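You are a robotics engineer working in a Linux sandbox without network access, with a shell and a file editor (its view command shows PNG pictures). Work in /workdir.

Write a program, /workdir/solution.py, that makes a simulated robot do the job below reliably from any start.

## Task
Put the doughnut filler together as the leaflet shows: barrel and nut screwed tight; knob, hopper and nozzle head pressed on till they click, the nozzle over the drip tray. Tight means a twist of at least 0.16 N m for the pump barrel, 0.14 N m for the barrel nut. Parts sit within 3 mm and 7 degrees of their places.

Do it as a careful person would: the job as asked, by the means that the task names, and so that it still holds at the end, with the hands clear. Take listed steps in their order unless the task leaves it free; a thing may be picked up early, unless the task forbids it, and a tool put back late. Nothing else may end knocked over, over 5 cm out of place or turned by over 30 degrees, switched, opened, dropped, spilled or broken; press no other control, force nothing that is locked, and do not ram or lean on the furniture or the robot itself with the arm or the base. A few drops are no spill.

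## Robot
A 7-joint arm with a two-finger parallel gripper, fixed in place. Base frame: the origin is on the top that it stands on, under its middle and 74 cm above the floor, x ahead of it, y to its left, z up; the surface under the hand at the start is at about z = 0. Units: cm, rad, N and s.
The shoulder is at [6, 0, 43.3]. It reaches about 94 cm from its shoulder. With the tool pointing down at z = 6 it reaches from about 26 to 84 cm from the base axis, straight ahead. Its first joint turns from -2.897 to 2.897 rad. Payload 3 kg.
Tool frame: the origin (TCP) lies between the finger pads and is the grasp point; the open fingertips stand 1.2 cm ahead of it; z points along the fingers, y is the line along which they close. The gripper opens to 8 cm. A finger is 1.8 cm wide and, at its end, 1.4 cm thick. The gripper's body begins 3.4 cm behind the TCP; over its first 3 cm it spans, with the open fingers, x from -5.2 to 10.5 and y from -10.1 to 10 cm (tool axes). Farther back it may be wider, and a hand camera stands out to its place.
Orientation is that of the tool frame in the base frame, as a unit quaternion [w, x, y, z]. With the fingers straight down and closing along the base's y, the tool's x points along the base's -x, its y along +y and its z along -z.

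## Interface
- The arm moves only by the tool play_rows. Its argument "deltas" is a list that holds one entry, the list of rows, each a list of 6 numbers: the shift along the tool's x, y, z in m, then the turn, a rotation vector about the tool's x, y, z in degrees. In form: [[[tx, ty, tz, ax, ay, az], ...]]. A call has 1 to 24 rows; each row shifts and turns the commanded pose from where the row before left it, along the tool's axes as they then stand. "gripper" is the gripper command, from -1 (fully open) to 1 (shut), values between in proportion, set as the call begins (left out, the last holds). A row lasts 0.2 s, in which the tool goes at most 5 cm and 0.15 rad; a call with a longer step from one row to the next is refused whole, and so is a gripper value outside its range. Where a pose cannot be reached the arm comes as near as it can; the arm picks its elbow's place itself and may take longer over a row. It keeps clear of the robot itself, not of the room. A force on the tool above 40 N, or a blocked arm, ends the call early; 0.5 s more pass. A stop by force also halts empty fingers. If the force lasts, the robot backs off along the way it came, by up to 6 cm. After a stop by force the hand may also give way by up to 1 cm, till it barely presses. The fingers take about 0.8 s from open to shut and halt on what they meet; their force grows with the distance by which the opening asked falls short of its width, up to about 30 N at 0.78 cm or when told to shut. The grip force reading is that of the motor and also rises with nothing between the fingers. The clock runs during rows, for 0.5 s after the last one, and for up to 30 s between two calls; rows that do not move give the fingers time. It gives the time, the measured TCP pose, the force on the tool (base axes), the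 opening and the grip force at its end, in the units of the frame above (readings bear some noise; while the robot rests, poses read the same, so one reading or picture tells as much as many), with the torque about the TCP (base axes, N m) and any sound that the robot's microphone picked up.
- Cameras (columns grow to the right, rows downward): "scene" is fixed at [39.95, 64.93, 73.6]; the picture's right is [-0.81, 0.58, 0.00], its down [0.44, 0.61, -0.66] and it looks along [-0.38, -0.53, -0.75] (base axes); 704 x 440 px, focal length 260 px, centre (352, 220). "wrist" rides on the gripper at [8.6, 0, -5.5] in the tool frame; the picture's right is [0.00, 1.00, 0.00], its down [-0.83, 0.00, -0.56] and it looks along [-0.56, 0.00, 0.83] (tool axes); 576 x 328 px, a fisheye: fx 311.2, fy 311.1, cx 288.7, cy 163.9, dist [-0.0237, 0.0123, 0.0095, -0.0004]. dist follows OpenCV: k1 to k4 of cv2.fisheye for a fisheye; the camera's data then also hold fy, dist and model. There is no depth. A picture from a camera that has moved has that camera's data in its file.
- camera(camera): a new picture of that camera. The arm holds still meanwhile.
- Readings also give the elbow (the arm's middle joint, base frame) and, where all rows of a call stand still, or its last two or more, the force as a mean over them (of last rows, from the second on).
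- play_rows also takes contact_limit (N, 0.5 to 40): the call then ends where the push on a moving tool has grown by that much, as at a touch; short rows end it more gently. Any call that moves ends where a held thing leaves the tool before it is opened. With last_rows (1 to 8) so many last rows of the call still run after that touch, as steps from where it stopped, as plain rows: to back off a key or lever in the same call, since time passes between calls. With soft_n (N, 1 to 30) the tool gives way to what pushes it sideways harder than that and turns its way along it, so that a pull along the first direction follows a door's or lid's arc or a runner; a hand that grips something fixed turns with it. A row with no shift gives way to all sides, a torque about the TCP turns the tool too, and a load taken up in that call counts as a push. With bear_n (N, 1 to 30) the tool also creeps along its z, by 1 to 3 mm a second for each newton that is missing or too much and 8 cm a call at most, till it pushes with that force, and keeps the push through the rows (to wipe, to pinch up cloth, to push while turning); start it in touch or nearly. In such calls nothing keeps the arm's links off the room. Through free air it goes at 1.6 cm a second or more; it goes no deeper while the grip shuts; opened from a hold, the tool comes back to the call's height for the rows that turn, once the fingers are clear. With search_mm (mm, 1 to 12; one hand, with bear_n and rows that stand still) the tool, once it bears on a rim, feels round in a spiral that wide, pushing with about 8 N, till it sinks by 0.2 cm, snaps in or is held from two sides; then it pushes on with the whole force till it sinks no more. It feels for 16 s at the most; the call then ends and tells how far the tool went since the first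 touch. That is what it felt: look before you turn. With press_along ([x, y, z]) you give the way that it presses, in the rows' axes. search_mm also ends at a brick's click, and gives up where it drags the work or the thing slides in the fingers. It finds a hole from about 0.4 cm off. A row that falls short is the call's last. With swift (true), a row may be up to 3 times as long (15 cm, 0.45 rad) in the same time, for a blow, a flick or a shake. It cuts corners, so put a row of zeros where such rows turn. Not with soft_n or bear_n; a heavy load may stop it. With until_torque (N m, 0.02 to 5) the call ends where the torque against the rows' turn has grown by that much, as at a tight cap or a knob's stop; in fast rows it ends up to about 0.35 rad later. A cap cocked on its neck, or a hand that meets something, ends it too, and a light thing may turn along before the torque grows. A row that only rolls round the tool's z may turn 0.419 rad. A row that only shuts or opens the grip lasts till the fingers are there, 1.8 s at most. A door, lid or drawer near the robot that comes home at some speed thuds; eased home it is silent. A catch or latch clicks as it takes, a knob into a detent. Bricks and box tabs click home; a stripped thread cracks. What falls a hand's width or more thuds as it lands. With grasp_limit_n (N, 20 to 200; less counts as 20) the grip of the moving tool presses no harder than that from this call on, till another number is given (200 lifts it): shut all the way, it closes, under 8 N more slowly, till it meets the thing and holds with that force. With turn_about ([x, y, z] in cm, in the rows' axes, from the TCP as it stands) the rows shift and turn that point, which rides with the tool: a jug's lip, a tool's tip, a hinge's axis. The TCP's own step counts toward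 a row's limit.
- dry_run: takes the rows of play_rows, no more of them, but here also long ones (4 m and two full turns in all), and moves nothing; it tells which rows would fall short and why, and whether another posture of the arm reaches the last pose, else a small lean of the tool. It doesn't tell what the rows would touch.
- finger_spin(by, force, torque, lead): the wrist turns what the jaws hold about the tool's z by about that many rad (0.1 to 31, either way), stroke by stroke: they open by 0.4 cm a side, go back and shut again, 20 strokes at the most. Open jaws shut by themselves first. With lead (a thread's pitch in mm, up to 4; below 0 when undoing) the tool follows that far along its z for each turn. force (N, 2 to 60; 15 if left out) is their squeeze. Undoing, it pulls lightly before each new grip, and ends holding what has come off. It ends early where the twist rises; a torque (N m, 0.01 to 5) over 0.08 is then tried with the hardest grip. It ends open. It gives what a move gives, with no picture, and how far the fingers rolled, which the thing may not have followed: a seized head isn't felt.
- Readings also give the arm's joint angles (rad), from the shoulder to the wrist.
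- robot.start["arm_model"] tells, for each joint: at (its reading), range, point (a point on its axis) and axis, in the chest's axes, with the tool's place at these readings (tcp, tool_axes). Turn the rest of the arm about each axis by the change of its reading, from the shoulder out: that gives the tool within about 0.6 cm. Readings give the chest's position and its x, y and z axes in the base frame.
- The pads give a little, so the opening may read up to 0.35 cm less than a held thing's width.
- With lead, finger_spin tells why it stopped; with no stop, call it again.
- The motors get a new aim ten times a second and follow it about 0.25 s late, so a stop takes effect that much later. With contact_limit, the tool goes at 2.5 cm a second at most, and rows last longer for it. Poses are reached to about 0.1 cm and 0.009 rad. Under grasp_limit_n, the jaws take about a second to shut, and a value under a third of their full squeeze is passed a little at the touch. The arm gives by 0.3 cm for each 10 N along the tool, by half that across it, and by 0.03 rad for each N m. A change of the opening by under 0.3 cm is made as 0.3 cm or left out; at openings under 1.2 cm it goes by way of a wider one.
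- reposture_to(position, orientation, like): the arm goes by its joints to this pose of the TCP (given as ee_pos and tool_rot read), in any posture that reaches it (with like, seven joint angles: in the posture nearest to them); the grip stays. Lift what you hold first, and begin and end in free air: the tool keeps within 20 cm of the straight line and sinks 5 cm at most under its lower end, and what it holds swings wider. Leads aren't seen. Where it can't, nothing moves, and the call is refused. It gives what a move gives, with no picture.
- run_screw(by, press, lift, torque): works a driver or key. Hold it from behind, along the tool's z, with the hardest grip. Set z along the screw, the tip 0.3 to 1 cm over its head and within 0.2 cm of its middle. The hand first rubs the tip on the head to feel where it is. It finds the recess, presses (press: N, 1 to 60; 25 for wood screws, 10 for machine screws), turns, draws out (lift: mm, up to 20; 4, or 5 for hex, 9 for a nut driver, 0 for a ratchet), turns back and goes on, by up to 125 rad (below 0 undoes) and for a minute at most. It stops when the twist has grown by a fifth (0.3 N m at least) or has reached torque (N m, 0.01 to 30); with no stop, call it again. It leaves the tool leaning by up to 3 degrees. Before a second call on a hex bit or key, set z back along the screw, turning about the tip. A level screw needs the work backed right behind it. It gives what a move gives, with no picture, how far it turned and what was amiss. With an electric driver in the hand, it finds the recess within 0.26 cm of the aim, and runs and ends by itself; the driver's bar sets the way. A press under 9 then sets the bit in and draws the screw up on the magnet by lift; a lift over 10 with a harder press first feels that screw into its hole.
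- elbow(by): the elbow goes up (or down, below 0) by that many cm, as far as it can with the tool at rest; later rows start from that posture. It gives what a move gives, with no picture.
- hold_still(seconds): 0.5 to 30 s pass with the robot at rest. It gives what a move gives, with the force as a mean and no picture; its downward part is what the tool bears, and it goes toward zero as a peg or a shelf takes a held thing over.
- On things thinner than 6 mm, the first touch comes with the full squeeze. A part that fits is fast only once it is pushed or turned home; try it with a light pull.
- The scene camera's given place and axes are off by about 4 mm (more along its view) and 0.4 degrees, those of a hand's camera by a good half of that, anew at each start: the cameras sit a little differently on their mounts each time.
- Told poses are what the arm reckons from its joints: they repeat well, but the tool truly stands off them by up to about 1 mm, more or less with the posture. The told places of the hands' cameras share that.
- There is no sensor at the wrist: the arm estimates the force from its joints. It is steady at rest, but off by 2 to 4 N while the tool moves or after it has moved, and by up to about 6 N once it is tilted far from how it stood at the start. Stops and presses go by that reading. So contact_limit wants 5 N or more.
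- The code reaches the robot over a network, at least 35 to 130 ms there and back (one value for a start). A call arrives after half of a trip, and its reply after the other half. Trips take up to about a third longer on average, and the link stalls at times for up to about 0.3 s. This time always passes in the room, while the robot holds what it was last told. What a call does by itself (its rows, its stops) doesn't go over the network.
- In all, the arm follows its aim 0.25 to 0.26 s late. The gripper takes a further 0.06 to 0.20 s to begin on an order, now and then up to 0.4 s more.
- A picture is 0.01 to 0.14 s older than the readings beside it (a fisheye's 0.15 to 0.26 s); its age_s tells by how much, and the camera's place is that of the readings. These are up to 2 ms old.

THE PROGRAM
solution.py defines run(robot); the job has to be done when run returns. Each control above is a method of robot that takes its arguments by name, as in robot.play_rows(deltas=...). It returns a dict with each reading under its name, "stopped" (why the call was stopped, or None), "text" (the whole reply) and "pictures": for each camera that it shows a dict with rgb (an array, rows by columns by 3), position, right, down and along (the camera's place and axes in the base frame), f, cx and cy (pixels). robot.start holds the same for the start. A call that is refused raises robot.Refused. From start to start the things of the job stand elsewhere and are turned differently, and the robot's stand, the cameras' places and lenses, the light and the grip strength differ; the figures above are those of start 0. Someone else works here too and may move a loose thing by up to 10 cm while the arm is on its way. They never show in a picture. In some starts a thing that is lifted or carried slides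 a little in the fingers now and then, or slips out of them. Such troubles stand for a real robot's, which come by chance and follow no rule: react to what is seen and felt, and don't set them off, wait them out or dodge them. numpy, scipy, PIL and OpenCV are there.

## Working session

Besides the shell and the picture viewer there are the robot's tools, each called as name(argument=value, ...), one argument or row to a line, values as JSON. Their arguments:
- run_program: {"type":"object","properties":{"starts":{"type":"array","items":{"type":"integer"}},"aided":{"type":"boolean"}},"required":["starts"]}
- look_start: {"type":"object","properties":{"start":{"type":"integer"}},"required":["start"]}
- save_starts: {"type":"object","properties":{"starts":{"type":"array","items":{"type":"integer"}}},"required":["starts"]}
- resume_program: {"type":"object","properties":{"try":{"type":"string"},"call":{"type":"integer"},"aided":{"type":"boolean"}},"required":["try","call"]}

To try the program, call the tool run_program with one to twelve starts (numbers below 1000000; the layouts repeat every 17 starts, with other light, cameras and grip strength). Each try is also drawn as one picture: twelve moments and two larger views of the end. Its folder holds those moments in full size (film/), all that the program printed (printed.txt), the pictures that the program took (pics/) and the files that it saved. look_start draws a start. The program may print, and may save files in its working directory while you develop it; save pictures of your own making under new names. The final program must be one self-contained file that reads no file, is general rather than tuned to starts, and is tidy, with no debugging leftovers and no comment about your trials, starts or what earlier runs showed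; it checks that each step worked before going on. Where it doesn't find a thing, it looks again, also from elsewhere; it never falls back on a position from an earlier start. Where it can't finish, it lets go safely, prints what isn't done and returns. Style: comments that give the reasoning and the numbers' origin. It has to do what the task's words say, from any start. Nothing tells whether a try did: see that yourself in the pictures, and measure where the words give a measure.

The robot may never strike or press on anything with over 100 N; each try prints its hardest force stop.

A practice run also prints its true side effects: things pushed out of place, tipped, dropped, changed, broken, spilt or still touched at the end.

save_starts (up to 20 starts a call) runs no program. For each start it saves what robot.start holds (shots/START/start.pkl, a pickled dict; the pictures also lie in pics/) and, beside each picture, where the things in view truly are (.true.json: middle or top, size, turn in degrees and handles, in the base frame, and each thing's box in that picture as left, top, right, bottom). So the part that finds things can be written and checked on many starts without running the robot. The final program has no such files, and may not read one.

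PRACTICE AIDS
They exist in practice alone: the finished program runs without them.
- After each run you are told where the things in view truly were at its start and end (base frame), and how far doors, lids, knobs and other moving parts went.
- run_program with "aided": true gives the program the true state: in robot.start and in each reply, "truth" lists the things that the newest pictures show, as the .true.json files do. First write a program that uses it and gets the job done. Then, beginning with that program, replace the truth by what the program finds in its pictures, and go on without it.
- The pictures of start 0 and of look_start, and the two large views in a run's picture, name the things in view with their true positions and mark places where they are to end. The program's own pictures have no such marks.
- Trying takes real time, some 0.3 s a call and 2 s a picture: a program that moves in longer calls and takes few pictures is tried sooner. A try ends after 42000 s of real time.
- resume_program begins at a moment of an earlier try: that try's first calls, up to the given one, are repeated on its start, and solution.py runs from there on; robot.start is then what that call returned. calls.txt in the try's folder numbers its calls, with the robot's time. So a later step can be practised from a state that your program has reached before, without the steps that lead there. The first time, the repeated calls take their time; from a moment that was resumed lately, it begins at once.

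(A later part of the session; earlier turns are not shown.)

```bash
cd /workdir && cat dev/src/e_fit.py; cat dev/rep.py dev/rec.py
```

```text
# ------------------------------------------------- fitting shapes to edges

Outline = namedtuple("Outline", "points uv normals pull")
# spread: how far (cm, rad) the guess may plausibly be off along and about the axes.
Sighting = namedtuple("Sighting", "shape guess views spread axes", defaults=[np.eye(3)])


def outline(shape, pose, view, screened=True):
    """The shape's visible edges in a view; pull is the pixels across the edge per cm of shift."""
    step = np.clip(3 / view.scale(pose.place(shape.middle)), shape.reach / 60, 0.5)
    points, tangents = shape.edges(pose.local(view.camera.p), step)
    points, tangents = pose.place(points), tangents @ pose.R.T
    uv = view.project(points)
    slope = (view.project(points[:, None] + 0.01 * np.eye(3)) - uv[:, None]) / 0.01
    normals = unit(np.einsum("nk,nkj->nj", tangents, slope))[:, ::-1] * [1, -1]
    keep = sample(view.open, uv[:, None] + normals[:, None] * [[-2], [2]]).min(1) > 0.99
    for screen in view.screens if screened else ():
        keep &= screen.shape.in_sight(screen.pose.local(points), screen.pose.local(view.camera.p))
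    return Outline(points[keep], uv[keep], normals[keep], np.einsum("nkj,nj->nk", slope, normals)[keep])


def share_in_sight(shape, pose, views):
    """The share of the shape's edges that the views' screens leave in sight."""
    left, whole = (sum(len(outline(shape, pose, v, screened).points) for v in views) for screened in (True, False))
    return left / (whole + 15)      # a mere handful of points tells nothing


def fit_together(sightings, reach, mount_spread):
    """Moves shapes onto the edges in their views; gives their poses and the camera mount's error.

    Each model edge is drawn toward the picture's edges under a bell that narrows from reach
    (cm) to a pixel, so that near edges win over strong ones.
    """
    poses, mount = [s.guess for s in sightings], Pose()
    prior = np.diag(1 / np.square(np.concatenate([s.spread for s in sightings] + [mount_spread])))
    told = {view: view.camera for s in sightings for view in s.views}
    total = np.zeros(len(prior))
    for width in (reach, reach / 2, reach / 5, 0):
        lines = []
        for k, (s, pose) in enumerate(zip(sightings, poses)):
            middle, unknowns = pose.place(s.shape.middle), np.r_[6 * k:6 * k + 6, -6:0]
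            for view in s.views:
                edge = outline(s.shape, pose, view)
                sigma = max(1.0, width * view.scale(middle) / 1.5)
                offsets = np.arange(-3 * sigma - 2, 3 * sigma + 2.1, 0.5 if sigma < 3 else 1.0)
                energy = view.edge_energy(edge.uv, edge.normals, offsets)
                if sigma > 1.5:     # while the bell is wide, all clear edges count alike
                    energy = energy / (1 + energy / 0.06 ** 2)
                pull = edge.pull @ view.camera.R
                J = np.hstack([edge.pull @ s.axes, np.cross(edge.points - middle, edge.pull) @ s.axes,
                               -pull, -np.cross(view.camera.local(edge.points), pull)])
                lines.append((unknowns, J, offsets, energy * (offsets[1] - offsets[0]), sigma))
        move = np.zeros(len(prior))
        for _ in range(7):
            A, b = prior.copy(), -prior @ total
            for unknowns, J, offsets, energy, sigma in lines:
                share = energy * np.exp(-0.5 * ((offsets - (J @ move[unknowns])[:, None]) / sigma) ** 2)
                mass = share.sum(1) + 1e-12
                # Contrast under 4 % a pixel may be grain; neighbours err alike, so count a third.
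                weighted = J.T * (mass / (mass + 0.04 ** 2) / (3 * sigma ** 2))
                A[np.ix_(unknowns, unknowns)] += weighted @ J
                b[unknowns] += weighted @ (share @ offsets / mass)
            move = np.linalg.solve(A, b)
        total += move
        poses = [pose.turned(turn(s.axes @ m[3:]), pose.place(s.shape.middle)).shifted(s.axes @ m[:3])
                 for s, pose, m in zip(sightings, poses, move.reshape(-1, 6))]
        mount = mount @ Pose(move[-6:-3], turn(move[-3:]))
        for view, camera in told.items():
            view.camera = camera @ mount
    for view, camera in told.items():
        view.camera = camera
    return poses, mount


def fit(shape, guess, views, spread, reach=0.5, axes=np.eye(3)):
    return fit_together([Sighting(shape, guess, views, spread, axes)], reach, [1e-6] * 6)[0][0]


def edge_match(shape, pose, views):
    """The share of the shape's edges that the views show where they should be."""
    found = [np.zeros(1)]
    for view in views:
        edge = outline(shape, pose, view)
        energy = view.edge_energy(edge.uv, edge.normals, np.array([-0.7, 0, 0.7])).max(1)
        found.append(ramp(np.sqrt(energy), 0.015, 0.06))
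    return np.concatenate(found).mean()


def fit_height(shape, pose, views, low, high):
    """How well the views show a shape on the upright line through pose, and how far above pose."""
    rises = sorted(np.arange(low, high + 0.05, 0.1), key=lambda z: -edge_match(shape, pose.shifted(EZ * z), views))
    fits = [fit(shape, pose.shifted(EZ * z), views, [0.015, 0.015, 0.2, 0.003, 0.003, 0.02], 0.25)
            for z in [0.0, *rises[:4]]]
    return max((edge_match(shape, f, views), f.p[2] - pose.p[2]) for f in fits)


exec(open('/workdir/dev/rec.py').read())
def state(run,i,s):
    P=pics(run); p=P[i]; r=FA(); r.start=pickle.load(open(f'/workdir/shots/{s}/start.pkl','rb')); J=Job(r); W=J.work
    for x in P[:i]:
        if x['tag']=='survey': W.table.add(mkview(x))
    W.things=things(p); W.base=W.things[2]; W.fitted=[t for t in W.things[5:] if not t.loose]
    J.arm.pose=J.arm.aim=Pose(p['p'],p['R']); J.arm.joints=p['q']; J.arm.width=p['width']; J.arm.mount=Pose(*p['mount'])
    return P,J,W
exec(open('/workdir/dev/tfind.py').read().split("if __name__")[0])
SH['stand']=STAND
def pics(d): return pickle.load(open(glob.glob('/workdir/runs/'+d)[0]+'/pics.pkl','rb'))
def vw(p):
    v=mkview(p); v.camera=v.camera@Pose(*p['mount']); return v
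def things(p): return [Thing(SH[n],q and Pose(*q),l) for n,q,l in p['things']]
def cen(sh,pose): return pose.place((sh.cloud.min(0)+sh.cloud.max(0))/2)
def tru(p,sh,pose):
    o=[t for t in p['truth'] or [] if t['name']==sh.name]
    return min(o,key=lambda t:np.linalg.norm(cen(sh,pose)-t['centre'])) if o else None
```

```bash
cd /workdir && cat dev/dbg.py | head -90; grep -n -A3 -B3 "no longer" runs/026_start41/log.txt | cut -c1-140 | head -40
```

```text
import pickle,time
np.set_printoptions(suppress=True,linewidth=200,precision=2)
LOG=open('log.txt','w'); PICS=[]
def L(*a): print(*a,file=LOG,flush=True)
class Spy:
    def __init__(s,r): s.r=r; s.start=r.start; s.Refused=r.Refused; s.o=r.start; s.tag=''; s.n=0; s.all=open('all.txt','w'); s.truth=[]
    def __getattr__(s,name):
        def f(**k):
            try: o=getattr(s.r,name)(**k)
            except s.Refused as e: print('  refused',name,e,file=s.all,flush=True); raise
            s.n+=1
            if name=='camera':
                w,*v=s.o['tool_rot']; p=dict(o['pictures'][k['camera']]); s.truth=o.get('truth') or []
                p.update(tag=s.tag,n=s.n,p=np.array(s.o['ee_pos']),R=Rotation.from_quat([*v,w]).as_matrix(),width=s.o['width'],q=np.array(s.o['joint angles']),truth=o.get('truth')); PICS.append(p)
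                print(s.n,'camera',len(PICS)-1,s.tag,file=s.all,flush=True)
            elif 'ee_pos' in o:
                s.o=o; ex={a:b for a,b in o.items() if not a.startswith('stop') and a not in('text','clock','ee_pos','tool_rot','contact_force','moment','width','grasp_force','joint angles','elbow',"joints allow a turn about the tool's z of",'truth','pictures','chest position','chest axes','arm_model','mean force')}
                s.line=f"t{o['clock']} p{o['ee_pos']} F{o['contact_force']} Mz{o['moment'][2]} w{o['width']}/{o['grasp_force']:.0f} {(o.get('stopped') or '').split('; the commanded')[0].replace('the force on the tool changed by as much as was asked','touch')} {ex or ''}"
                print(s.n,name[:6],{a:b for a,b in k.items() if a not in('deltas','position','orientation','like')} or '',s.line,'q',np.array(o['joint angles']),file=s.all,flush=True)
            return o
        return f
RUN=run
def run(robot):
    global SPY
    SPY=Spy(robot)
    try: job(SPY)
    finally: pickle.dump(PICS,open('pics.pkl','wb'))
85-== 353 barrel nut 717.6
86- insp 359 119 barrel nut 0.50 [ 66.03 -22.21   1.3 ] err[ 0.02 -0.01  0.  ] tilt0/0
87-  shows 120 barrel nut False 0.38 0.09 err[ 0.02 -0.01  0.  ] tilt0/0
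88:!! 363 barrel nut: it is no longer where it was seen
89-  shows 122 filler base True 0.86 0.17 err[-0.12  0.07  0.4 ] tilt0/0
90-== 371 barrel nut 753.7
91- insp 377 125 barrel nut 0.52 [ 66.02 -22.18   1.3 ] err[0.01 0.02 0.  ] tilt0/0
92-  shows 126 barrel nut False 0.34 0.12 err[0.01 0.02 0.  ] tilt0/0
93:!! 381 barrel nut: it is no longer where it was seen
94-  shows 128 filler base True 0.85 0.07 err[-0.12  0.07  0.4 ] tilt0/0
95-== 390 barrel nut 783.3
96- insp 396 131 barrel nut 0.51 [ 66.01 -22.23   1.3 ] err[ 0.   -0.03  0.  ] tilt0/0
97-  shows 132 barrel nut False 0.40 0.12 err[ 0.   -0.03  0.  ] tilt0/0
98:!! 400 barrel nut: it is no longer where it was seen
99-  shows 134 filler base True 0.84 0.07 err[-0.12  0.07  0.4 ] tilt0/0
100-== 408 barrel nut 817.3
101- insp 414 137 barrel nut 0.50 [ 66.06 -22.21   1.3 ] err[ 0.05 -0.01  0.  ] tilt0/0
102-  shows 138 barrel nut False 0.35 0.08 err[ 0.05 -0.01  0.  ] tilt0/0
103:!! 418 barrel nut: it is no longer where it was seen
104-  shows 140 filler base True 0.84 0.07 err[-0.12  0.07  0.4 ] tilt0/0
105-== 427 barrel nut 848.3
106- insp 433 143 barrel nut 0.52 [ 66.01 -22.18   1.3 ] err[0.01 0.02 0.  ] tilt0/0
107-  shows 144 barrel nut False 0.38 0.10 err[0.01 0.02 0.  ] tilt0/0
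108:!! 436 barrel nut: it is no longer where it was seen
109-  shows 146 filler base True 0.85 0.07 err[-0.12  0.07  0.4 ] tilt0/0
110-== 445 barrel nut 880.9
111- insp 451 149 barrel nut 0.52 [ 65.99 -22.18   1.3 ] err[-0.01  0.02  0.  ] tilt0/0
112-  shows 150 barrel nut False 0.36 0.08 err[-0.01  0.02  0.  ] tilt0/0
113:!! 454 barrel nut: it is no longer where it was seen
114-!! 456 Not fitted: barrel nut, dose ring, pump knob, hopper, nozzle head, hopper lid
115-END 7 456 900.2
```

```bash
cd /workdir && cat dev/trace.py | head -70; cat dev/show.py; grep -h "shows" runs/02[3-6]_*/log.txt | awk '{n=$3" "$4; if($4=="True"||$4=="False"){n=$3; v=$5; r=$4} else {v=$6; r=$5}; print n, r, v}' | sort | awk '{k=$1" "$2" "$(NF-1); a[k]=a[k]" "$NF} END{for(k in a){n=split(a[k],x," "); print k, n, x[1], x[2], x[3], "..", x[int(n/2)+1], "..", x[n]}}' | sort
```

```text
import sys,traceback,builtins
JOB=None
def print(*a,**k):
    if 'file' in k: builtins.print(*a,**k)
    else: L('!!',SPY.n,*a)
def after(cls,name,fn):
    f=getattr(cls,name)
    def g(s,*a,**k):
        o=f(s,*a,**k); fn(s,o,*a,**k); return o
    setattr(cls,name,g)
def TT(shape,pose):
    o=[t for t in SPY.truth if t['name']==shape.name]
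    if not o or pose is None: return 'T-'
    c=pose.place((shape.cloud.min(0)+shape.cloud.max(0))/2); t=min(o,key=lambda t:np.linalg.norm(c-t['centre'])); return f"err{c-t['centre']} tilt{np.degrees(pose.tilt):.0f}/{t['tilt']}"
def _look(s,o):
    fr=sys._getframe(2); names=[]
    while fr and len(names)<4:
        if fr.f_code.co_name not in('g','<listcomp>'): names.append(fr.f_code.co_name)
        fr=fr.f_back
    PICS[-1].update(tag=names[names[0]=='look_at'],step=SPY.step,mount=(s.mount.p,s.mount.R),held=s.held and (s.held.shape.name,s.held.pose.p,s.held.pose.R),things=[(t.shape.name,t.pose and (t.pose.p,t.pose.R),t.loose) for t in JOB.work.things])
after(Arm,'look',_look)
after(Workplace,'measure_base',lambda s,o:L('base',TT(BASE,s.base.pose),np.degrees(bearing(s.base.pose.R[:,0])).round(1),'mount',s.arm.mount.p))
after(Workplace,'identify',lambda s,o,th,v:L('ident doubt',*[t.shape.name for t in o]))
after(Workplace,'inspect',lambda s,o,t,g,again=0:L(' insp',SPY.n,len(PICS)-1,t.shape.name,f'{o.score:.2f}',o.pose.place(t.shape.middle),TT(t.shape,o.pose)))
def _sh(s,o,v,t,*a):
    p=fit(t.shape,t.pose,v,[0.3,0.3,0.01,0.003,0.003,0.02],.4); L('  shows',len(PICS)-1,t.shape.name,o,f'{edge_match(t.shape,p,v):.2f} {p.gap(t.pose)[0]:.2f}',TT(t.shape,t.pose))
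after(Workplace,'shows',_sh)
after(Workplace,'sight_on',lambda s,o,t,seat,h:L('  sight',len(PICS)-1,t.shape.name,'%.2f %.2f'%o,TT(t.shape,seat)))
after(Handler,'pick',lambda s,o,t,p:L(' pick',SPY.n,f'lean{np.degrees(np.pi-p.grip.tool.tilt):.0f} cost {p.grip.cost:.1f} {p.pick.cost:.1f} {p.place.cost:.1f} w{s.arm.width} to',p.goal.p))
after(Handler,'check_hold',lambda s,o,v:L('  hand',len(PICS)-1,TT(s.arm.held.shape,s.arm.pose@s.arm.held.pose)))
after(Arm,'bear',lambda s,o,*a,**k:k and L('  feel',SPY.n,SPY.o['ee_pos'],SPY.o.get('the tool went since the first touch')))
after(Job,'press',lambda s,o,*a:L('  press',SPY.n,f'{o:.2f}',s.arm.heard))
after(Job,'nut_stroke',lambda s,o,*a:L('  stroke',SPY.n,len(o[1]),f'{o[0].cost:.1f}'))
_rel=Handler.release
def rel(s,*a): L('  rel',SPY.n,(s.arm.pose@s.arm.held.pose).p,SPY.o['contact_force'],s.arm.heard); return _rel(s,*a)
Handler.release=rel
_fp=Job.fit_part
def fp(s,step,*a): SPY.step=[i for i,x in enumerate(STEPS) if x is step][0]; L('==',SPY.n,step.shape.name,SPY.o['clock']); return _fp(s,step,*a)
Job.fit_part=fp
_ji=Job.__init__
def ji(s,r):
    global JOB
    JOB=s; _ji(s,r)
Job.__init__=ji
def job(r):
    r.step=-1
    try: RUN(r); L('END',len(JOB.work.fitted),r.n,r.o['clock'])
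    except Exception: L('CRASH',traceback.format_exc()[-900:])
"""show.py rundir(or 'last') box(x0,y0,x1,y1) scale cols  idx|tagprefix ..."""
import sys,pickle,glob,cv2,numpy as np
d=sorted(glob.glob('/workdir/runs/*'))[-1] if sys.argv[1]=='last' else glob.glob('/workdir/runs/'+sys.argv[1])[0]
P=pickle.load(open(d+'/pics.pkl','rb')); x0,y0,x1,y1=map(int,sys.argv[2].split(',')); s=float(sys.argv[3]); c=int(sys.argv[4]); ims=[]
for i,p in enumerate(P):
    if any((a.lstrip('-').isdigit() and int(a)%len(P)==i) or p['tag'].startswith(a) for a in sys.argv[5:]):
        im=cv2.resize(np.ascontiguousarray(p['rgb'][y0:y1,x0:x1,::-1]),None,fx=s,fy=s,interpolation=cv2.INTER_CUBIC if s>1 else cv2.INTER_AREA); cv2.putText(im,f"{i} {p['tag']}",(2,11),0,.4,(0,255,255)); ims.append(im)
ims+=[0*ims[0]]*(-len(ims)%c)
cv2.imwrite('/workdir/a.png',np.vstack([np.hstack(ims[i:i+c]) for i in range(0,len(ims),c)]))
barrel nut False 13 0.00 0.34 0.35 .. 0.36 .. 0.41
barrel nut True 29 0.46 0.51 0.51 .. 0.80 .. 0.99
dose ring True 32 0.02 0.94 0.97 .. 0.99 .. 0.99
filler base False 1 0.82   .. 0.82 .. 0.82
filler base True 194 0.00 0.00 0.00 .. 0.86 .. 0.96
hopper True True 36 0.53 0.54 0.55 .. 0.74 .. 0.92
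hopper lid False 2 0.08 0.14  .. 0.14 .. 0.14
hopper lid True 26 0.72 0.73 0.75 .. 0.85 .. 0.92
nozzle head False 1 0.55   .. 0.55 .. 0.55
nozzle head True 57 0.50 0.52 0.55 .. 0.80 .. 0.91
piston True True 32 0.74 0.85 0.87 .. 0.93 .. 0.96
pump barrel True 56 0.65 0.65 0.67 .. 0.80 .. 0.92
pump knob True 38 0.43 0.45 0.50 .. 0.67 .. 0.76
seal ring False 1 0.21   .. 0.21 .. 0.21
seal ring True 75 0.46 0.97 0.98 .. 0.99 .. 1.00
spring False False 1 0.79   .. 0.79 .. 0.79
spring True True 35 0.70 0.77 0.79 .. 0.85 .. 0.93
valve True True 72 0.76 0.77 0.78 .. 0.89 .. 0.96
```

```bash
cd /workdir && rm -f a.png; python3 dev/show.py 026_start41 138,40,438,280 1 4 117 118 119 120 && grep -h -B1 -A3 -E "shows.*(spring|lid|nozzle head|base|seal ring) False" runs/02[3-6]_*/log.txt | grep -E "False|insp" | cut -c1-120
```

```text
  shows 162 hopper lid False 0.08 0.41 err[ 0.67 -5.17 -0.05] tilt0/0
  shows 47 seal ring False 0.21 0.43 err[ 1.07 -3.61 -0.05] tilt0/0
  shows 107 filler base False 0.82 0.20 err[-0.08 -0.06  0.4 ] tilt0/0
 insp 375 129 barrel nut 0.74 [60.93  7.76  0.8 ] err[ 0.03 -0.04  0.  ] tilt0/0
  shows 94 spring False 0.79 0.46 err[-0.06  0.03  0.1 ] tilt86/90
  shows 171 hopper lid False 0.14 0.65 err[ 9.25 -2.93 -0.05] tilt0/0
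  shows 146 nozzle head False 0.55 0.43 err[-0.07 -0.02  0.  ] tilt0/0
```

View /workdir/a.png

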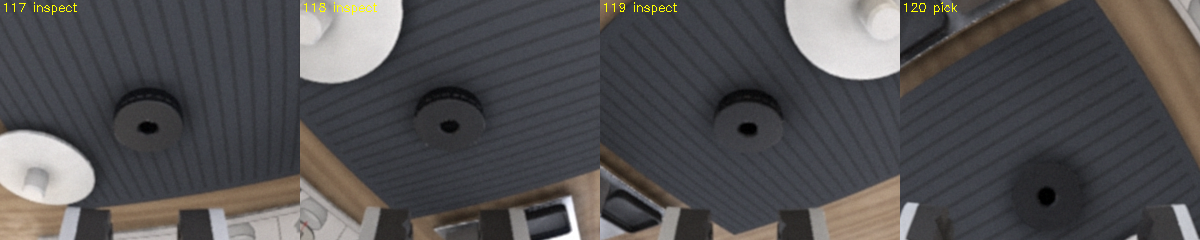

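```bash
cd /workdir && grep -n "nozzle" runs/026_start43/log.txt | head -1; ./lf 026_start43 '/== .* nozzle/,$p' | head -32; echo; ./lf 026_start53 '/== .* nozzle/,$p' | head -50; grep -n -A14 "^NOZZLE" dev/src/d_shapes.py
```

```text
135:== 577 nozzle head 1071.8
== 577 nozzle head 1071.8
 insp 584 165 nozzle head 0.53 [21.96 61.4 2.3] err[-0. 0.11 0.] tilt0/0
 shows 166 nozzle head True 0.75 0.11 err[-0. 0.11 0.] tilt0/0
 shows 167 nozzle head True 0.55 0.04 err[-0. 0.11 0.] tilt0/0
 pick 593 lean10 cost 0.4 0.0 0.4 w4.29 to [47.14 36.16 6.8]
!! 595 nozzle head: it slipped out of the fingers
 shows 170 filler base True 0.82 0.05 err[-0.05 -0.05 0.4] tilt0/0
== 603 nozzle head 1116.1
 insp 619 176 nozzle head 0.61 [25.6 51.45 2.21] err[-0.03 -0.13 0.08] tilt89/90
 insp 619 176 nozzle head 0.61 [25.6 51.45 2.21] err[-0.03 -0.13 0.08] tilt89/90
!! 619 nozzle head: there is no way to take hold of it
 shows 178 filler base True 0.86 0.03 err[-0.05 -0.05 0.4] tilt0/0
== 628 nozzle head 1163.0
 insp 638 181 nozzle head 0.55 [25.6 51.46 2.22] err[-0.03 -0.13 0.13] tilt89/90
!! 638 nozzle head: there is no way to take hold of it
 shows 183 filler base True 0.85 0.04 err[-0.05 -0.05 0.4] tilt0/0
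== 647 nozzle head 1196.2
 insp 656 186 nozzle head 0.63 [25.59 51.48 2.24] err[-0.05 -0.1 0.15] tilt89/90
!! 656 nozzle head: there is no way to take hold of it
 shows 188 filler base True 0.74 0.15 err[-0.05 -0.05 0.4] tilt0/0
== 665 nozzle head 1235.0
 insp 675 191 nozzle head 0.59 [25.64 51.52 2.21] err[0.01 -0.05 0.12] tilt89/90
!! 675 nozzle head: there is no way to take hold of it
 shows 193 filler base True 0.74 0.02 err[-0.05 -0.05 0.4] tilt0/0
== 684 nozzle head 1275.0
 insp 693 196 nozzle head 0.57 [25.58 51.46 2.18] err[-0.05 -0.12 0.09] tilt89/90
!! 693 nozzle head: there is no way to take hold of it
!! 695 Not fitted: nozzle head, hopper lid
END 11 695 1300.7

== 535 nozzle head 1140.1
 insp 544 144 nozzle head 0.47 [-4.93 27.08 2.3] err[-0.07 -0.02 0.] tilt0/0
 shows 145 nozzle head True 0.74 0.03 err[-0.07 -0.02 0.] tilt0/0
 shows 146 nozzle head False 0.55 0.43 err[-0.07 -0.02 0.] tilt0/0
!! 549 nozzle head: it is no longer where it was seen
 shows 148 filler base True 0.88 0.09 err[-0.24 0.07 0.4] tilt0/0
== 557 nozzle head 1194.8
 insp 567 151 nozzle head 0.47 [-4.96 27.09 2.3] err[-0.04 0.01 0.] tilt0/0
 shows 152 nozzle head True 0.75 0.03 err[-0.04 0.01 0.] tilt0/0
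 shows 153 nozzle head True 0.68 0.06 err[-0.04 0.01 0.] tilt0/0
 pick 578 lean37 cost 1.6 0.2 0.0 w4.24 to [18. 48. 0.]
!! 579 nozzle head: it slipped out of the fingers
 shows 156 filler base True 0.80 0.11 err[-0.24 0.07 0.4] tilt0/0
== 588 nozzle head 1258.7
 insp 601 162 nozzle head 0.50 [26.66 36.22 2.28] err[-0.14 -0.08 -0.02] tilt179/180
 insp 601 162 nozzle head 0.50 [26.66 36.22 2.28] err[-0.14 -0.08 -0.02] tilt179/180
 shows 163 nozzle head True 0.88 0.08 err[-0.14 -0.08 -0.02] tilt179/180
 shows 164 nozzle head True 0.86 0.13 err[-0.14 -0.08 -0.02] tilt179/180
 pick 610 lean180 cost 7.0 0.0 0.0 w4.24 to [28. 38. 4.6]
 hand 166 err[-0.15 0.04 -0.] tilt180/180
 rel 614 [28.01 38.02 4.56] [-1.6, 2.0, -2.6] snapthud
 insp 622 169 nozzle head 0.46 [28.05 38.03 2.25] err[-0.06 0.08 -0.03] tilt179/180
 shows 170 nozzle head True 0.85 0.04 err[-0.06 0.08 -0.03] tilt179/180
 shows 171 nozzle head True 0.81 0.16 err[-0.06 0.08 -0.03] tilt179/180
 pick 631 lean180 cost 7.0 0.0 0.0 w4.24 to [28. 38. 4.6]
 hand 173 err[-0.14 0.02 -0.03] tilt180/179
 rel 635 [28.02 38.06 4.58] [1.0, 1.2, -1.1] snapthud
 insp 643 176 nozzle head 0.51 [28. 37.99 2.32] err[-0.15 0.05 0.03] tilt179/180
 shows 177 nozzle head True 0.83 0.04 err[-0.15 0.05 0.03] tilt179/180
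 shows 178 nozzle head True 0.82 0.08 err[-0.15 0.05 0.03] tilt179/180
 pick 652 lean180 cost 7.0 0.0 0.0 w4.16 to [28. 38. 4.6]
 hand 180 err[-0.16 -0.12 -0.05] tilt180/180
 rel 656 [28.01 37.98 4.59] [0.3, 3.4, -0.5] snapthud
 insp 664 183 nozzle head 0.52 [28. 37.97 2.32] err[0. -0.07 0.03] tilt180/180
 shows 184 nozzle head True 0.83 0.06 err[0. -0.07 0.03] tilt180/180
 shows 185 nozzle head True 0.82 0.05 err[0. -0.07 0.03] tilt180/180
 pick 673 lean180 cost 7.0 0.0 0.0 w4.2 to [28. 38. 4.6]
 hand 187 err[0.02 -0.05 -0.01] tilt180/180
 rel 677 [27.96 38.01 4.64] [-0.6, 1.3, -3.0] snapthud
 insp 685 190 nozzle head 0.48 [27.93 37.98 2.33] err[-0.11 -0.03 0.02] tilt179/180
 shows 191 nozzle head True 0.79 0.05 err[-0.11 -0.03 0.02] tilt179/180
 shows 192 nozzle head True 0.80 0.09 err[-0.11 -0.03 0.02] tilt179/180
 pick 694 lean180 cost 7.0 0.0 0.0 w4.24 to [28. 38. 4.6]
 hand 194 err[-0.05 -0.01 0.04] tilt180/180
 rel 698 [28.01 37.99 4.66] [-1.2, 2.3, -2.3] snapthud
!! 700 nozzle head: it could not be stood up
 shows 196 filler base True 0.87 0.07 err[-0.24 0.07 0.4] tilt0/0
== 708 nozzle head 1647.0
 insp 715 199 nozzle head 0.49 [27.96 37.99 2.31] err[-0.14 0.05 0.01] tilt179/180
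 shows 200 nozzle head True 0.86 0.09 err[-0.14 0.05 0.01] tilt179/180
178:NOZZLE = Shape("nozzle head", "pale",
179-               Lathe([(0, 2.9, 2.13, 2.13, 1.55, "steel"), (2.9, 4.1, 2.13, 2.13, 0, "steel"),
180-                      (4.1, 4.6, 2.13, 1.62, 0, "steel")]),
181-               Lathe([(2.0, 7.85, 0.36, 0.26, 0, "steel")], Pose([0, 0, 3.6], turn(EX * np.pi / 2))),
182-               lies=[(30, 0, 0), (0, 90, 0), (0, -90, 0), (0, 180, 0)])
183-LID = Shape("hopper lid", "pale",
184-            Lathe([(0, 0.8, 4.65, 4.65, 0, "white"), (0.8, 1.1, 5.2, 5.2, 0, "white"),
185-                   (1.1, 3.3, 1.0, 1.0, 0, "white")]))
186-
187-DECK, STUB_TOP = 5.2, 7.4       # the tops of the base's block and of its two valve stubs
188-INLET, PUMP, OUTLET = (np.array([x, 3.5, DECK]) for x in (-8.6, 2.0, 10.0))
189-BASE = Shape("filler base", "pale",
190-             Block([-13.47, -7.97, 0.8], [13.47, 7.97, 1.18], "steel"),
191-             Block([-12.44, 0.07, 1.18], [12.44, 6.93, DECK], "steel"),
192-             Block([6.7, -7.45, 1.18], [13.3, -0.8, 2.15], "black"),
```

```bash
cd /workdir && cat dev/src/j_grip.py
```

```text
# ------------------------------------------------------------ choosing grips

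# The tool's pose is in the part's frame. In a tight place the open jaws are set askew or to one
# side, and push the part into line as they shut.
Grip = namedtuple("Grip", "cost tool width opening lean skew aside")
Plan = namedtuple("Plan", "cost grip pick place goal")
NO_PLAN = Plan(np.inf, None, None, None, None)
PAD = 0.9       # half the side of a finger pad, whose middle lies 0.3 cm ahead of the TCP


def grips(shape, tips, sides=(), off_axis=(0.0,), yaws=(0,)):
    """Grips across a part, from above with the fingertips down at the height tips.

    A fallen part is taken at one of the heights sides, by a hand that leans further from its axis.
    """
    # Each: cost, lean, shift of the pads away from the axis, their height, skew.
    holds = [(2.5 * abs(lean) + 6 * up, lean, 0.0, tips + up + PAD * (np.cos(lean) + abs(np.sin(lean))), 0.0)
             for lean in np.radians([0, 10, -10, 20, -20, 30, -30, -37, -41, -46]) for up in (0.0, 0.35)]
    if sides and not shape.symmetric:       # the same from below, for a part that is upside down
        holds += [(cost + 7, np.pi - lean, 0.0, shape.height - height, 0.0) for cost, lean, _, height, _ in holds[::2]]
    # Gripping with the pads' far corners keeps them off the table beside a thin part.
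    holds += [(1 + 2.5 * abs(lean) + back + rank + 8 * abs(skew), lean, np.sign(lean) * back, height, skew)
              for lean in np.radians([35, 43, 50, 58, 70, 90, -58, -70, -90, 110, -110, 122, -122, 135, -135, 180])
              for rank, height in enumerate(sides) for back in (0.0, 0.6)
              for skew in ((0.0, 0.7, -0.7) if shape in (VALVE, BARREL, SPRING, PISTON) else (0.0,))]
    found = []
    for (cost, lean, back, height, skew), offset, yaw in product(holds, off_axis, np.radians(yaws)):
        tool = Pose(R=turn(EZ * yaw)) @ Pose([-back, offset, height], hand_axes(0, lean)) @ Pose([0, 0, -0.3])
        points = tool.local(shape.cloud)
        between = points[(np.abs(points - [0, 0, 0.3]) < [PAD, 3, PAD]).all(1), 1]
        width = max(np.ptp(between), 0.3) if len(between) else 8.0      # the hopper's wall is 3 mm thick
        span = width / np.cos(skew) + 2 * PAD * abs(np.tan(skew))
        if span < 7 and min(body_gaps(points).min(), box_gaps(points, finger_boxes(width + 0.9)).min()) > 0.25:
            settings = [(0.0, min(8.0, span + 1.8), 0.0), (2.0, span + 0.9, 0.0)]
            if shape is not HOPPER and not skew and (shape.height < 2 or 0.9 < abs(lean) < 2.2):    # cannot topple
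                settings += [(6.0, 8.0, side * (3.4 - span / 2)) for side in (1, -1)]
            found += [Grip(cost + extra, tool, width, opening, lean, skew, aside) for extra, opening, aside in settings]
    return sorted(found, key=lambda grip: grip.cost)


GRIPS = {shape: grips(shape, *heights) for shape, *heights in (
    (VALVE, 2.45, [3.3, 2.6, 0.8]), (SEAL, 0.17, [0.45]), (BARREL, 6.0, [6.8, 3.5, 8.0, 0.6]),
    (SPRING, 3.6, [4.3, 2.5]), (PISTON, 5.6, [6.6, 4.0, 1.0]), (NUT, 0.25, [0.8]), (DOSE, 0.2, [0.6]), (KNOB, 1.0, [1.9]),
    (HOPPER, 9.0, [9.8], [4.9, -4.9]), (LID, 1.5),
    (NOZZLE, 2.0, [2.6, 1.4], [0.0], [90, -90, 68, -68, 112, -112, 47, -47, 133, -133]))}


def goes_on(shape, grip):
    """Whether a part held so can go onto the filler."""
    if grip.skew or grip.aside:     # its place in the fingers is then not known well enough
        return False
    if shape is NUT:        # in any other grip the palm would land on the piston rod
        return -0.85 < grip.lean < -0.7
    return shape not in (VALVE, SPRING) or grip.tool.p[2] > 3       # their lower ends go into holes


def turned_about(pose, axis, point):
    return [pose.turned(turn(axis * angle), point) for angle in np.arange(24) * np.pi / 12]


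def lookalikes(shape, pose):
    """The poses of a round part that differ only by a turn about its axis; two have their y level."""
    if not shape.round:
        return [pose]
    if 0.01 < pose.tilt < np.pi - 0.01:
        level = unit(np.cross(EZ, pose.axis))
        pose = Pose(pose.p, np.stack([np.cross(level, pose.axis), level, pose.axis], 1))
    poses = turned_about(pose, pose.axis, pose.p)
    if shape.symmetric:
        poses += [p @ Pose(2 * shape.middle, turn(EY * np.pi)) for p in poses]
    return poses


def best_approach(room, tools, width, least, held=None, limit=np.inf, entry=EZ):
    best = NO_APPROACH
    for tool in tools:
        if tool.axis[2] < -0.3:
            way = room.approach(tool, width, least, held, min(limit, best.cost), entry)
            best = way if way.cost < best.cost else best
    return best


def pick_approach(shape, room, poses, grip, limit):
    tools = [pose @ grip.tool @ Pose(EY * grip.aside) for pose in poses]
    if grip.skew or grip.aside:
        tools = [tool.turned(turn(EZ * grip.skew), tool.p) for tool in tools if abs(tool.R[2, 1]) < 0.1]
    entry = poses[0].axis if grip.width < 0.5 else EZ       # a wall is reached through the mouth
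    return best_approach(room, tools, grip.opening, 4, Held(shape, grip.tool.inverse), limit, entry)


def pick_cost(thing, room):
    """How hard it is to take hold of a part at all."""
    least, starts = np.inf, lookalikes(thing.shape, thing.pose)
    for grip in GRIPS[thing.shape]:
        if grip.cost < least:
            least = min(least, grip.cost + pick_approach(thing.shape, room, starts, grip, least - grip.cost).cost)
    return least


def plan_move(shape, room, pose, goal_room, goals, least, limit=np.inf):
    """The cheapest way to take a part from pose to one of the goals, going least cm straight down."""
    best, starts = NO_PLAN, lookalikes(shape, pose)
    for grip in GRIPS[shape]:
        left = min(limit, best.cost) - grip.cost
        if left <= 0:
            break
        if goal_room.work is not None and not goes_on(shape, grip):
            continue
        held = Held(shape, grip.tool.inverse)
        pick = pick_approach(shape, room, starts, grip, left)
        if pick.cost < left:
            tools = [p @ grip.tool for p in goals]
            place = best_approach(goal_room, tools, grip.width + 1, least, held, left - pick.cost)
            if pick.cost + place.cost < left:
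                best = Plan(grip.cost + pick.cost + place.cost, grip, pick, place, place.tool @ held.pose)
    return best
```

```bash
cd /workdir && cat dev/tstate.py; sed -n '/^class Shape/,/^def /p' dev/src/d_shapes.py | grep -n -A9 -E "rests|def resting" | head -40; grep -n "lies=" dev/src/d_shapes.py | cut -c1-150
```

```text
exec(open('/workdir/dev/rep.py').read())
def tryit(run,i,s,shape,step):
    P,J,W=state(run,i,s); t=[t for t in W.loose() if t.shape is shape][0]; W.locate=lambda t:None; t0=time.time()
    def pick(t,p): J.handler.thing=t; print(t.shape.name,np.degrees(p.grip.lean).round(),p.grip.tool.p,p.grip.skew,'%.1f %.1f %.1f'%(p.grip.cost,p.pick.cost,p.place.cost),p.goal.p,round(p.goal.tilt,1))
    def sd(w,g): J.handler.thing.pose=g
    J.handler.pick=pick; J.handler.set_down=sd; step=STEPS[step]
    try: J.handler.fetch(t,J.seat(step).shifted(EZ*(step.lowest-step.seat)),step.clear+1.5-step.lowest)
    except Trouble as e: print(e)
    print(round(time.time()-t0),'s')
tryit('022_start17',27,17,DOSE,8); tryit('022_start22',98,22,BARREL,4); tryit('022_start23',30,23,VALVE,1); tryit('022_start33',186,33,HOPPER,10)
5:        """lies: the turns (degrees) from upright in which it also rests; symmetric: ends alike."""
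6-        self.name, self.colour, self.pieces, self.symmetric = name, colour, pieces, symmetric
7-        self.round = len(pieces) == 1 and isinstance(pieces[0], Lathe)
8:        self.rests = [turn(np.radians(vector)) for vector in [(0, 0, 0), *lies]]
9-        self.faces = [piece.pose.place(face) for piece in pieces for face in piece.faces()]
10-        patches = [(piece.pose.place(points), material)
11-                   for piece in pieces for points, material in piece.surface(step)]
12-        self.cloud = np.vstack([points for points, _ in patches])
13-        self.materials = np.concatenate([[material] * len(points) for points, material in patches])
14-        self.tree = cKDTree(self.cloud)
15-        self.height = self.cloud[:, 2].max()
16-        self.middle = EZ * self.height / 2
17-        self.reach = np.linalg.norm(self.cloud - self.middle, axis=1).max()
--
19:    def resting(self, R, spot):
20-        """The pose, turned by R, that has the middle over spot and the lowest point at its height."""
21-        return Pose(spot - (R @ self.middle) * [1, 1, 0] - EZ * (self.cloud @ R[2]).min(), R)
22-
23-    def in_sight(self, points, eye):
24-        """Which of these points the shape's matter leaves visible from eye."""
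25-        return ~np.any([piece.hides(piece.pose.local(points), piece.pose.local(eye)) for piece in self.pieces], 0)
26-
27-    def edges(self, eye, step):
28-        points, tangents = [], []
115:    def __init__(self, name, colour, *pieces, step=0.5, lies=(), symmetric=False):
152:              step=0.3, lies=[(0, 91, 0), (0, 180, 0)])
154:             step=0.4, lies=[(0, 90, 0)], symmetric=True)
158:               lies=[(0, 91, 0), (0, 180, 0)])
160:               step=0.4, lies=[(0, 90, 0)], symmetric=True)
164:               step=0.4, lies=[(0, 98, 0)])
167:            lies=[(0, 90, 0), (0, 180, 0)])
169:             step=0.3, lies=[(0, 90, 0)], symmetric=True)
173:             step=0.4, lies=[(0, 64, 0), (0, 180, 0)])
177:               lies=[(0, 70, 0), (0, 180, 0)])
182:               lies=[(30, 0, 0), (0, 90, 0), (0, -90, 0), (0, 180, 0)])
```

```bash
cd /workdir && cat dev/src/g_room.py
```

```text
# ------------------------------------------------------------ keeping clear

class Thing:
    """Something in the room; its pose is None while it is lost."""

    def __init__(self, shape, pose=None, loose=True):
        self.shape, self.pose, self.loose = shape, pose, loose
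        self.leads = []     # places where it may be, not yet looked at closely
        self.astray = False     # it may have fallen, and lie anyhow, even on the filler

    @property
    def middle(self):
        return self.pose.place(self.shape.middle)


Held = namedtuple("Held", "shape pose")     # the pose is in the tool frame
# A way down from top by near (3 cm off) to tool, and the arm's posture at the top.
Approach = namedtuple("Approach", "cost tool near top posture")
NO_APPROACH = Approach(np.inf, None, None, None, None)

# The tallest part is 11.5 cm high on a mat, so above this height a moved part cannot be struck.
SAFE_HEIGHT = 12.5
AMPLE = 3.0     # more room than this is worth nothing
# Capsules (link, end, end, radius) round the arm, measured in the scene camera's pictures.
ARM_CAPSULES = [(0, (0, -6, 0), (0, 6, 0), 6.0), (1, (0, 0, -30), (0, 0, -18), 6.0),
                (1, (0, 7, -18), (0, 7.5, 0), 5.0), (2, (0, 0, 0), (-8.8, 0, 0), 5.5),
                (3, (0, 0, -14), (0, 0, -25), 4.8)]


def crowding(gap):
    """The cost of having only this much room."""
    return np.inf if gap < 0.15 else 1.5 / gap - 1.5 / AMPLE


class Room:
    """Plans the arm's moves between the given things."""

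    def __init__(self, arm, table, things, work=None):
        """work: a point; the fittings on the upright line through it are meant to be touched."""
        self.kinematics, self.failed, self.table, self.work = arm.kinematics, arm.failed, table, work
        self.steps = [(t.pose, piece.ends) for t in things if t.shape in (MAT, BASE)
                      for piece in t.shape.pieces if isinstance(piece, Block)]
        self.safe_height = max([SAFE_HEIGHT] + [STUB_TOP + t.shape.height + 1 for t in things if t.astray])
        solid = [t for t in things if t.shape is not MAT]
        self.points = np.vstack([t.pose.place(t.shape.cloud) for t in solid])
        # The robot keeps 0.8 cm off its own stand by itself, and would fall short of a nearer pose.
        self.margin = np.concatenate([[0.8 * (t.shape is STAND)] * len(t.shape.cloud) for t in solid])
        if work is not None:
            keep = (np.linalg.norm((self.points - work)[:, :2], axis=1) > 2.8) | (self.points[:, 2] < DECK + 0.1)
            self.points, self.margin = self.points[keep], self.margin[keep]
        self.tree = cKDTree(self.points)

    def around(self, point, radius):
        near = self.tree.query_ball_point(point, radius + AMPLE + 1, return_sorted=False)
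        return self.points[near], self.margin[near]

    def ground(self, points):
        """The height of the table, mat or base under the points."""
        height = np.zeros(points.shape[:-1])
        for pose, (low, high) in self.steps:
            local = pose.local(points)[..., :2]
            height = np.maximum(height, high[2] * ((local > low[:2] - 0.15) & (local < high[:2] + 0.15)).all(-1))
        return height

    def free_spots(self, near):
        """Level places with room round them, in easy reach; the best first."""
        spots = grid([-50, -70], [75, 70], 2.0).reshape(-1, 3)
        out = np.linalg.norm((spots - self.kinematics.shoulder)[:, :2], axis=1)
        ground = self.ground(spots[:, None] + 5 * heading(spaced(0, 2 * np.pi, 0.4)))
        room = np.minimum(cKDTree(self.points[:, :2]).query(spots[:, :2])[0], self.table.room(spots) - 6)
        merit = np.minimum(room, 13) - 0.3 * np.maximum(np.abs(out - 50), 8) - 0.04 * np.linalg.norm(spots - near, axis=1)
        merit[(np.ptp(ground, axis=1) > 0) | (room < 7) | (out < 33) | (out > 72)] = -np.inf
        while merit.max() > -np.inf:
            i = merit.argmax()
            yield spots[i] + EZ * ground[i, 0]
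            merit[np.linalg.norm(spots - spots[i], axis=1) < 8] = -np.inf

    def wall_gap(self, points):
        """Walls and windows begin some 4 cm beyond the table, except where the robot stands."""
        out = np.linalg.norm((points - self.kinematics.shoulder)[..., :2], axis=-1)
        return np.maximum(self.table.room(points) + 3, 34 - out).min()

    def hand_gap(self, tool, width, held=None):
        fingers = finger_boxes(width)
        corners = tool.place(np.vstack([BODY_CORNERS, *box_corners(fingers)]))
        body, tips = slice(len(BODY_CORNERS)), slice(len(BODY_CORNERS), None)
        # Only the fingertips may come near the ground; it is known well, so their gap counts more.
        ground = self.ground(corners)
        height = corners[:, 2] - ground
        gap = min(AMPLE, height[body].min(), 0.8 + 10 * height[tips].min(), self.wall_gap(corners))
        if gap > 0:
            points, margin = self.around(tool.place([0, 0, -7]), 13.5)
            local = tool.local(points)
            near = (np.abs(local[:, 0]) < 4) & (points[:, 2] > min(ground[tips].max() + 0.1, corners[:, 2].min()))
            gap = (body_gaps(local) - margin).min(initial=gap)
            gap = (box_gaps(local[near], fingers) - margin[near]).min(initial=gap)
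        if held and gap > 0:
            pose = tool @ held.pose
            points, margin = self.around(pose.place(held.shape.middle), held.shape.reach)
            gap = (held.shape.tree.query(pose.local(points))[0] - margin).min(initial=gap)
        return gap

    def arm_gap(self, q):
        links, gap = self.kinematics.links(q), AMPLE
        for link, *ends, radius in ARM_CAPSULES:
            a, b = ends = links[link].place(ends)
            points, margin = self.around((a + b) / 2, np.linalg.norm(b - a) / 2 + radius)
            along = np.clip((points - a) @ (b - a) / ((b - a) @ (b - a)), 0, 1)
            gaps = np.linalg.norm(points - a - along[:, None] * (b - a), axis=1) - margin
            gap = min(gap, gaps.min(initial=min(ends[:, 2].min(), self.wall_gap(ends))) - radius)
        return gap

    @staticmethod
    def lowest(tool, held=None):
        """The height of the lowest point of the hand and its load."""
        low = tool.place(np.vstack([BODY_CORNERS, *box_corners(finger_boxes(8))]))[:, 2].min()
        return min(low, (tool @ held.pose).place(held.shape.cloud)[:, 2].min()) if held else low

    def approach(self, tool, width, least, held=None, limit=np.inf, entry=EZ):
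        """The best way down to a tool pose: from the safe height, else from least cm above it.

        The last 3 cm come from the direction entry; beside the robot's plate the rest slants off it.
        """
        outward = (tool.p - np.clip(tool.p, *PLATE.ends)) * [1, 1, 0]
        slant = 0.4 * unit(outward) * (np.linalg.norm(outward) < 4.5 and tool.p[2] < DECK)

        def raised(rise):
            return tool.shifted(entry * min(rise, 3) + (EZ + slant) * max(0, rise - 3))

        most = max(least, self.safe_height - self.lowest(tool, held) + 3 * (1 - entry[2]))
        risk = 4.0 * sum(np.less(tool.gap(pose), (1.5, 0.4)).all() for pose in self.failed)
        tight = 0.0
        for rise in np.arange(0, most + 0.1, 3.0):
            tight = max(tight, crowding(self.hand_gap(raised(rise), width)))
            if risk + tight >= limit:
                return NO_APPROACH
        best = NO_APPROACH
        for rise in np.linspace(most, least, 1 + int((most - least + 2) / 3)):
            cost = risk + tight + 0.3 * (most - rise)
            if cost >= min(limit, best.cost):
                break
            q, strain = self.kinematics.postures([raised(rise), raised(rise / 2), tool])
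            if cost + strain < min(limit, best.cost):
                cost += strain + crowding(min(self.arm_gap(q[0]), self.arm_gap(q[2])))
                if cost < best.cost:
                    best = Approach(cost, tool, raised(3), raised(rise), q[0])
        return best

    def sweep_cost(self, start, end, width, held):
        """The risk of a move on which the joints turn evenly: little room, or low over the table."""
        steps = 2 + int(np.abs(end - start) @ [60, 60, 45, 50, 25, 25, 12] / 4)    # levers in cm
        cost, before = 0.0, self.kinematics.tool(start)
        for q in np.linspace(start, end, steps + 1)[1:-1]:
            tool = self.kinematics.tool(q)
            low = self.lowest(tool, held)
            cost += 4 * crowding(min(self.hand_gap(tool, width, held), self.arm_gap(q), low - 0.5))
            cost += 0.3 * max(0, self.safe_height - 0.7 - low) * np.linalg.norm((tool.p - before.p)[:2])
            if cost == np.inf:
                break
            before = tool
        return cost

    def route(self, start, end, width, held):
        """Postures that lead from start to end, by way of higher ones where that is safer."""
        nodes = [start, end]
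        for q in (start, end):
            tool = self.kinematics.tool(q)
            # An easy posture with the hand pointing down, 38 cm out from the shoulder and 40 cm up.
            nodes.append(np.array([bearing(tool.p - self.kinematics.shoulder), -0.45, 0, 2.65, 0, 0.94, q[6]]))
            if abs(q[4]) > 1.5:     # a wrist that is turned over needs more height to turn back
                nodes.append(np.r_[nodes[-1][0], -0.3, 0, 2.2, q[4:]])
            for rise in (5, 12, 20):
                raised, strain = self.kinematics.nearest(q, tool.shifted(EZ * rise))
                if np.linalg.norm(raised - q) + 0.1 * strain < 2:
                    nodes.append(raised)
        queue, reached = [(0.0, True, [0])], set()
        while queue:
            cost, checked, path = heapq.heappop(queue)
            if path[-1] in reached or cost == np.inf:
                continue
            if not checked:     # a leg's risk is worked out only once it matters
                risk = self.sweep_cost(nodes[path[-2]], nodes[path[-1]], width, held)
                heapq.heappush(queue, (cost + risk, True, path))
            elif path[-1] == 1:
                return [nodes[i] for i in path[1:]]
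            else:
                reached.add(path[-1])
                for i, q in enumerate(nodes):
                    heapq.heappush(queue, (cost + 1 + np.abs(q - nodes[path[-1]]).max(), False, path + [i]))
        raise Trouble("there is no clear way for the arm")
```

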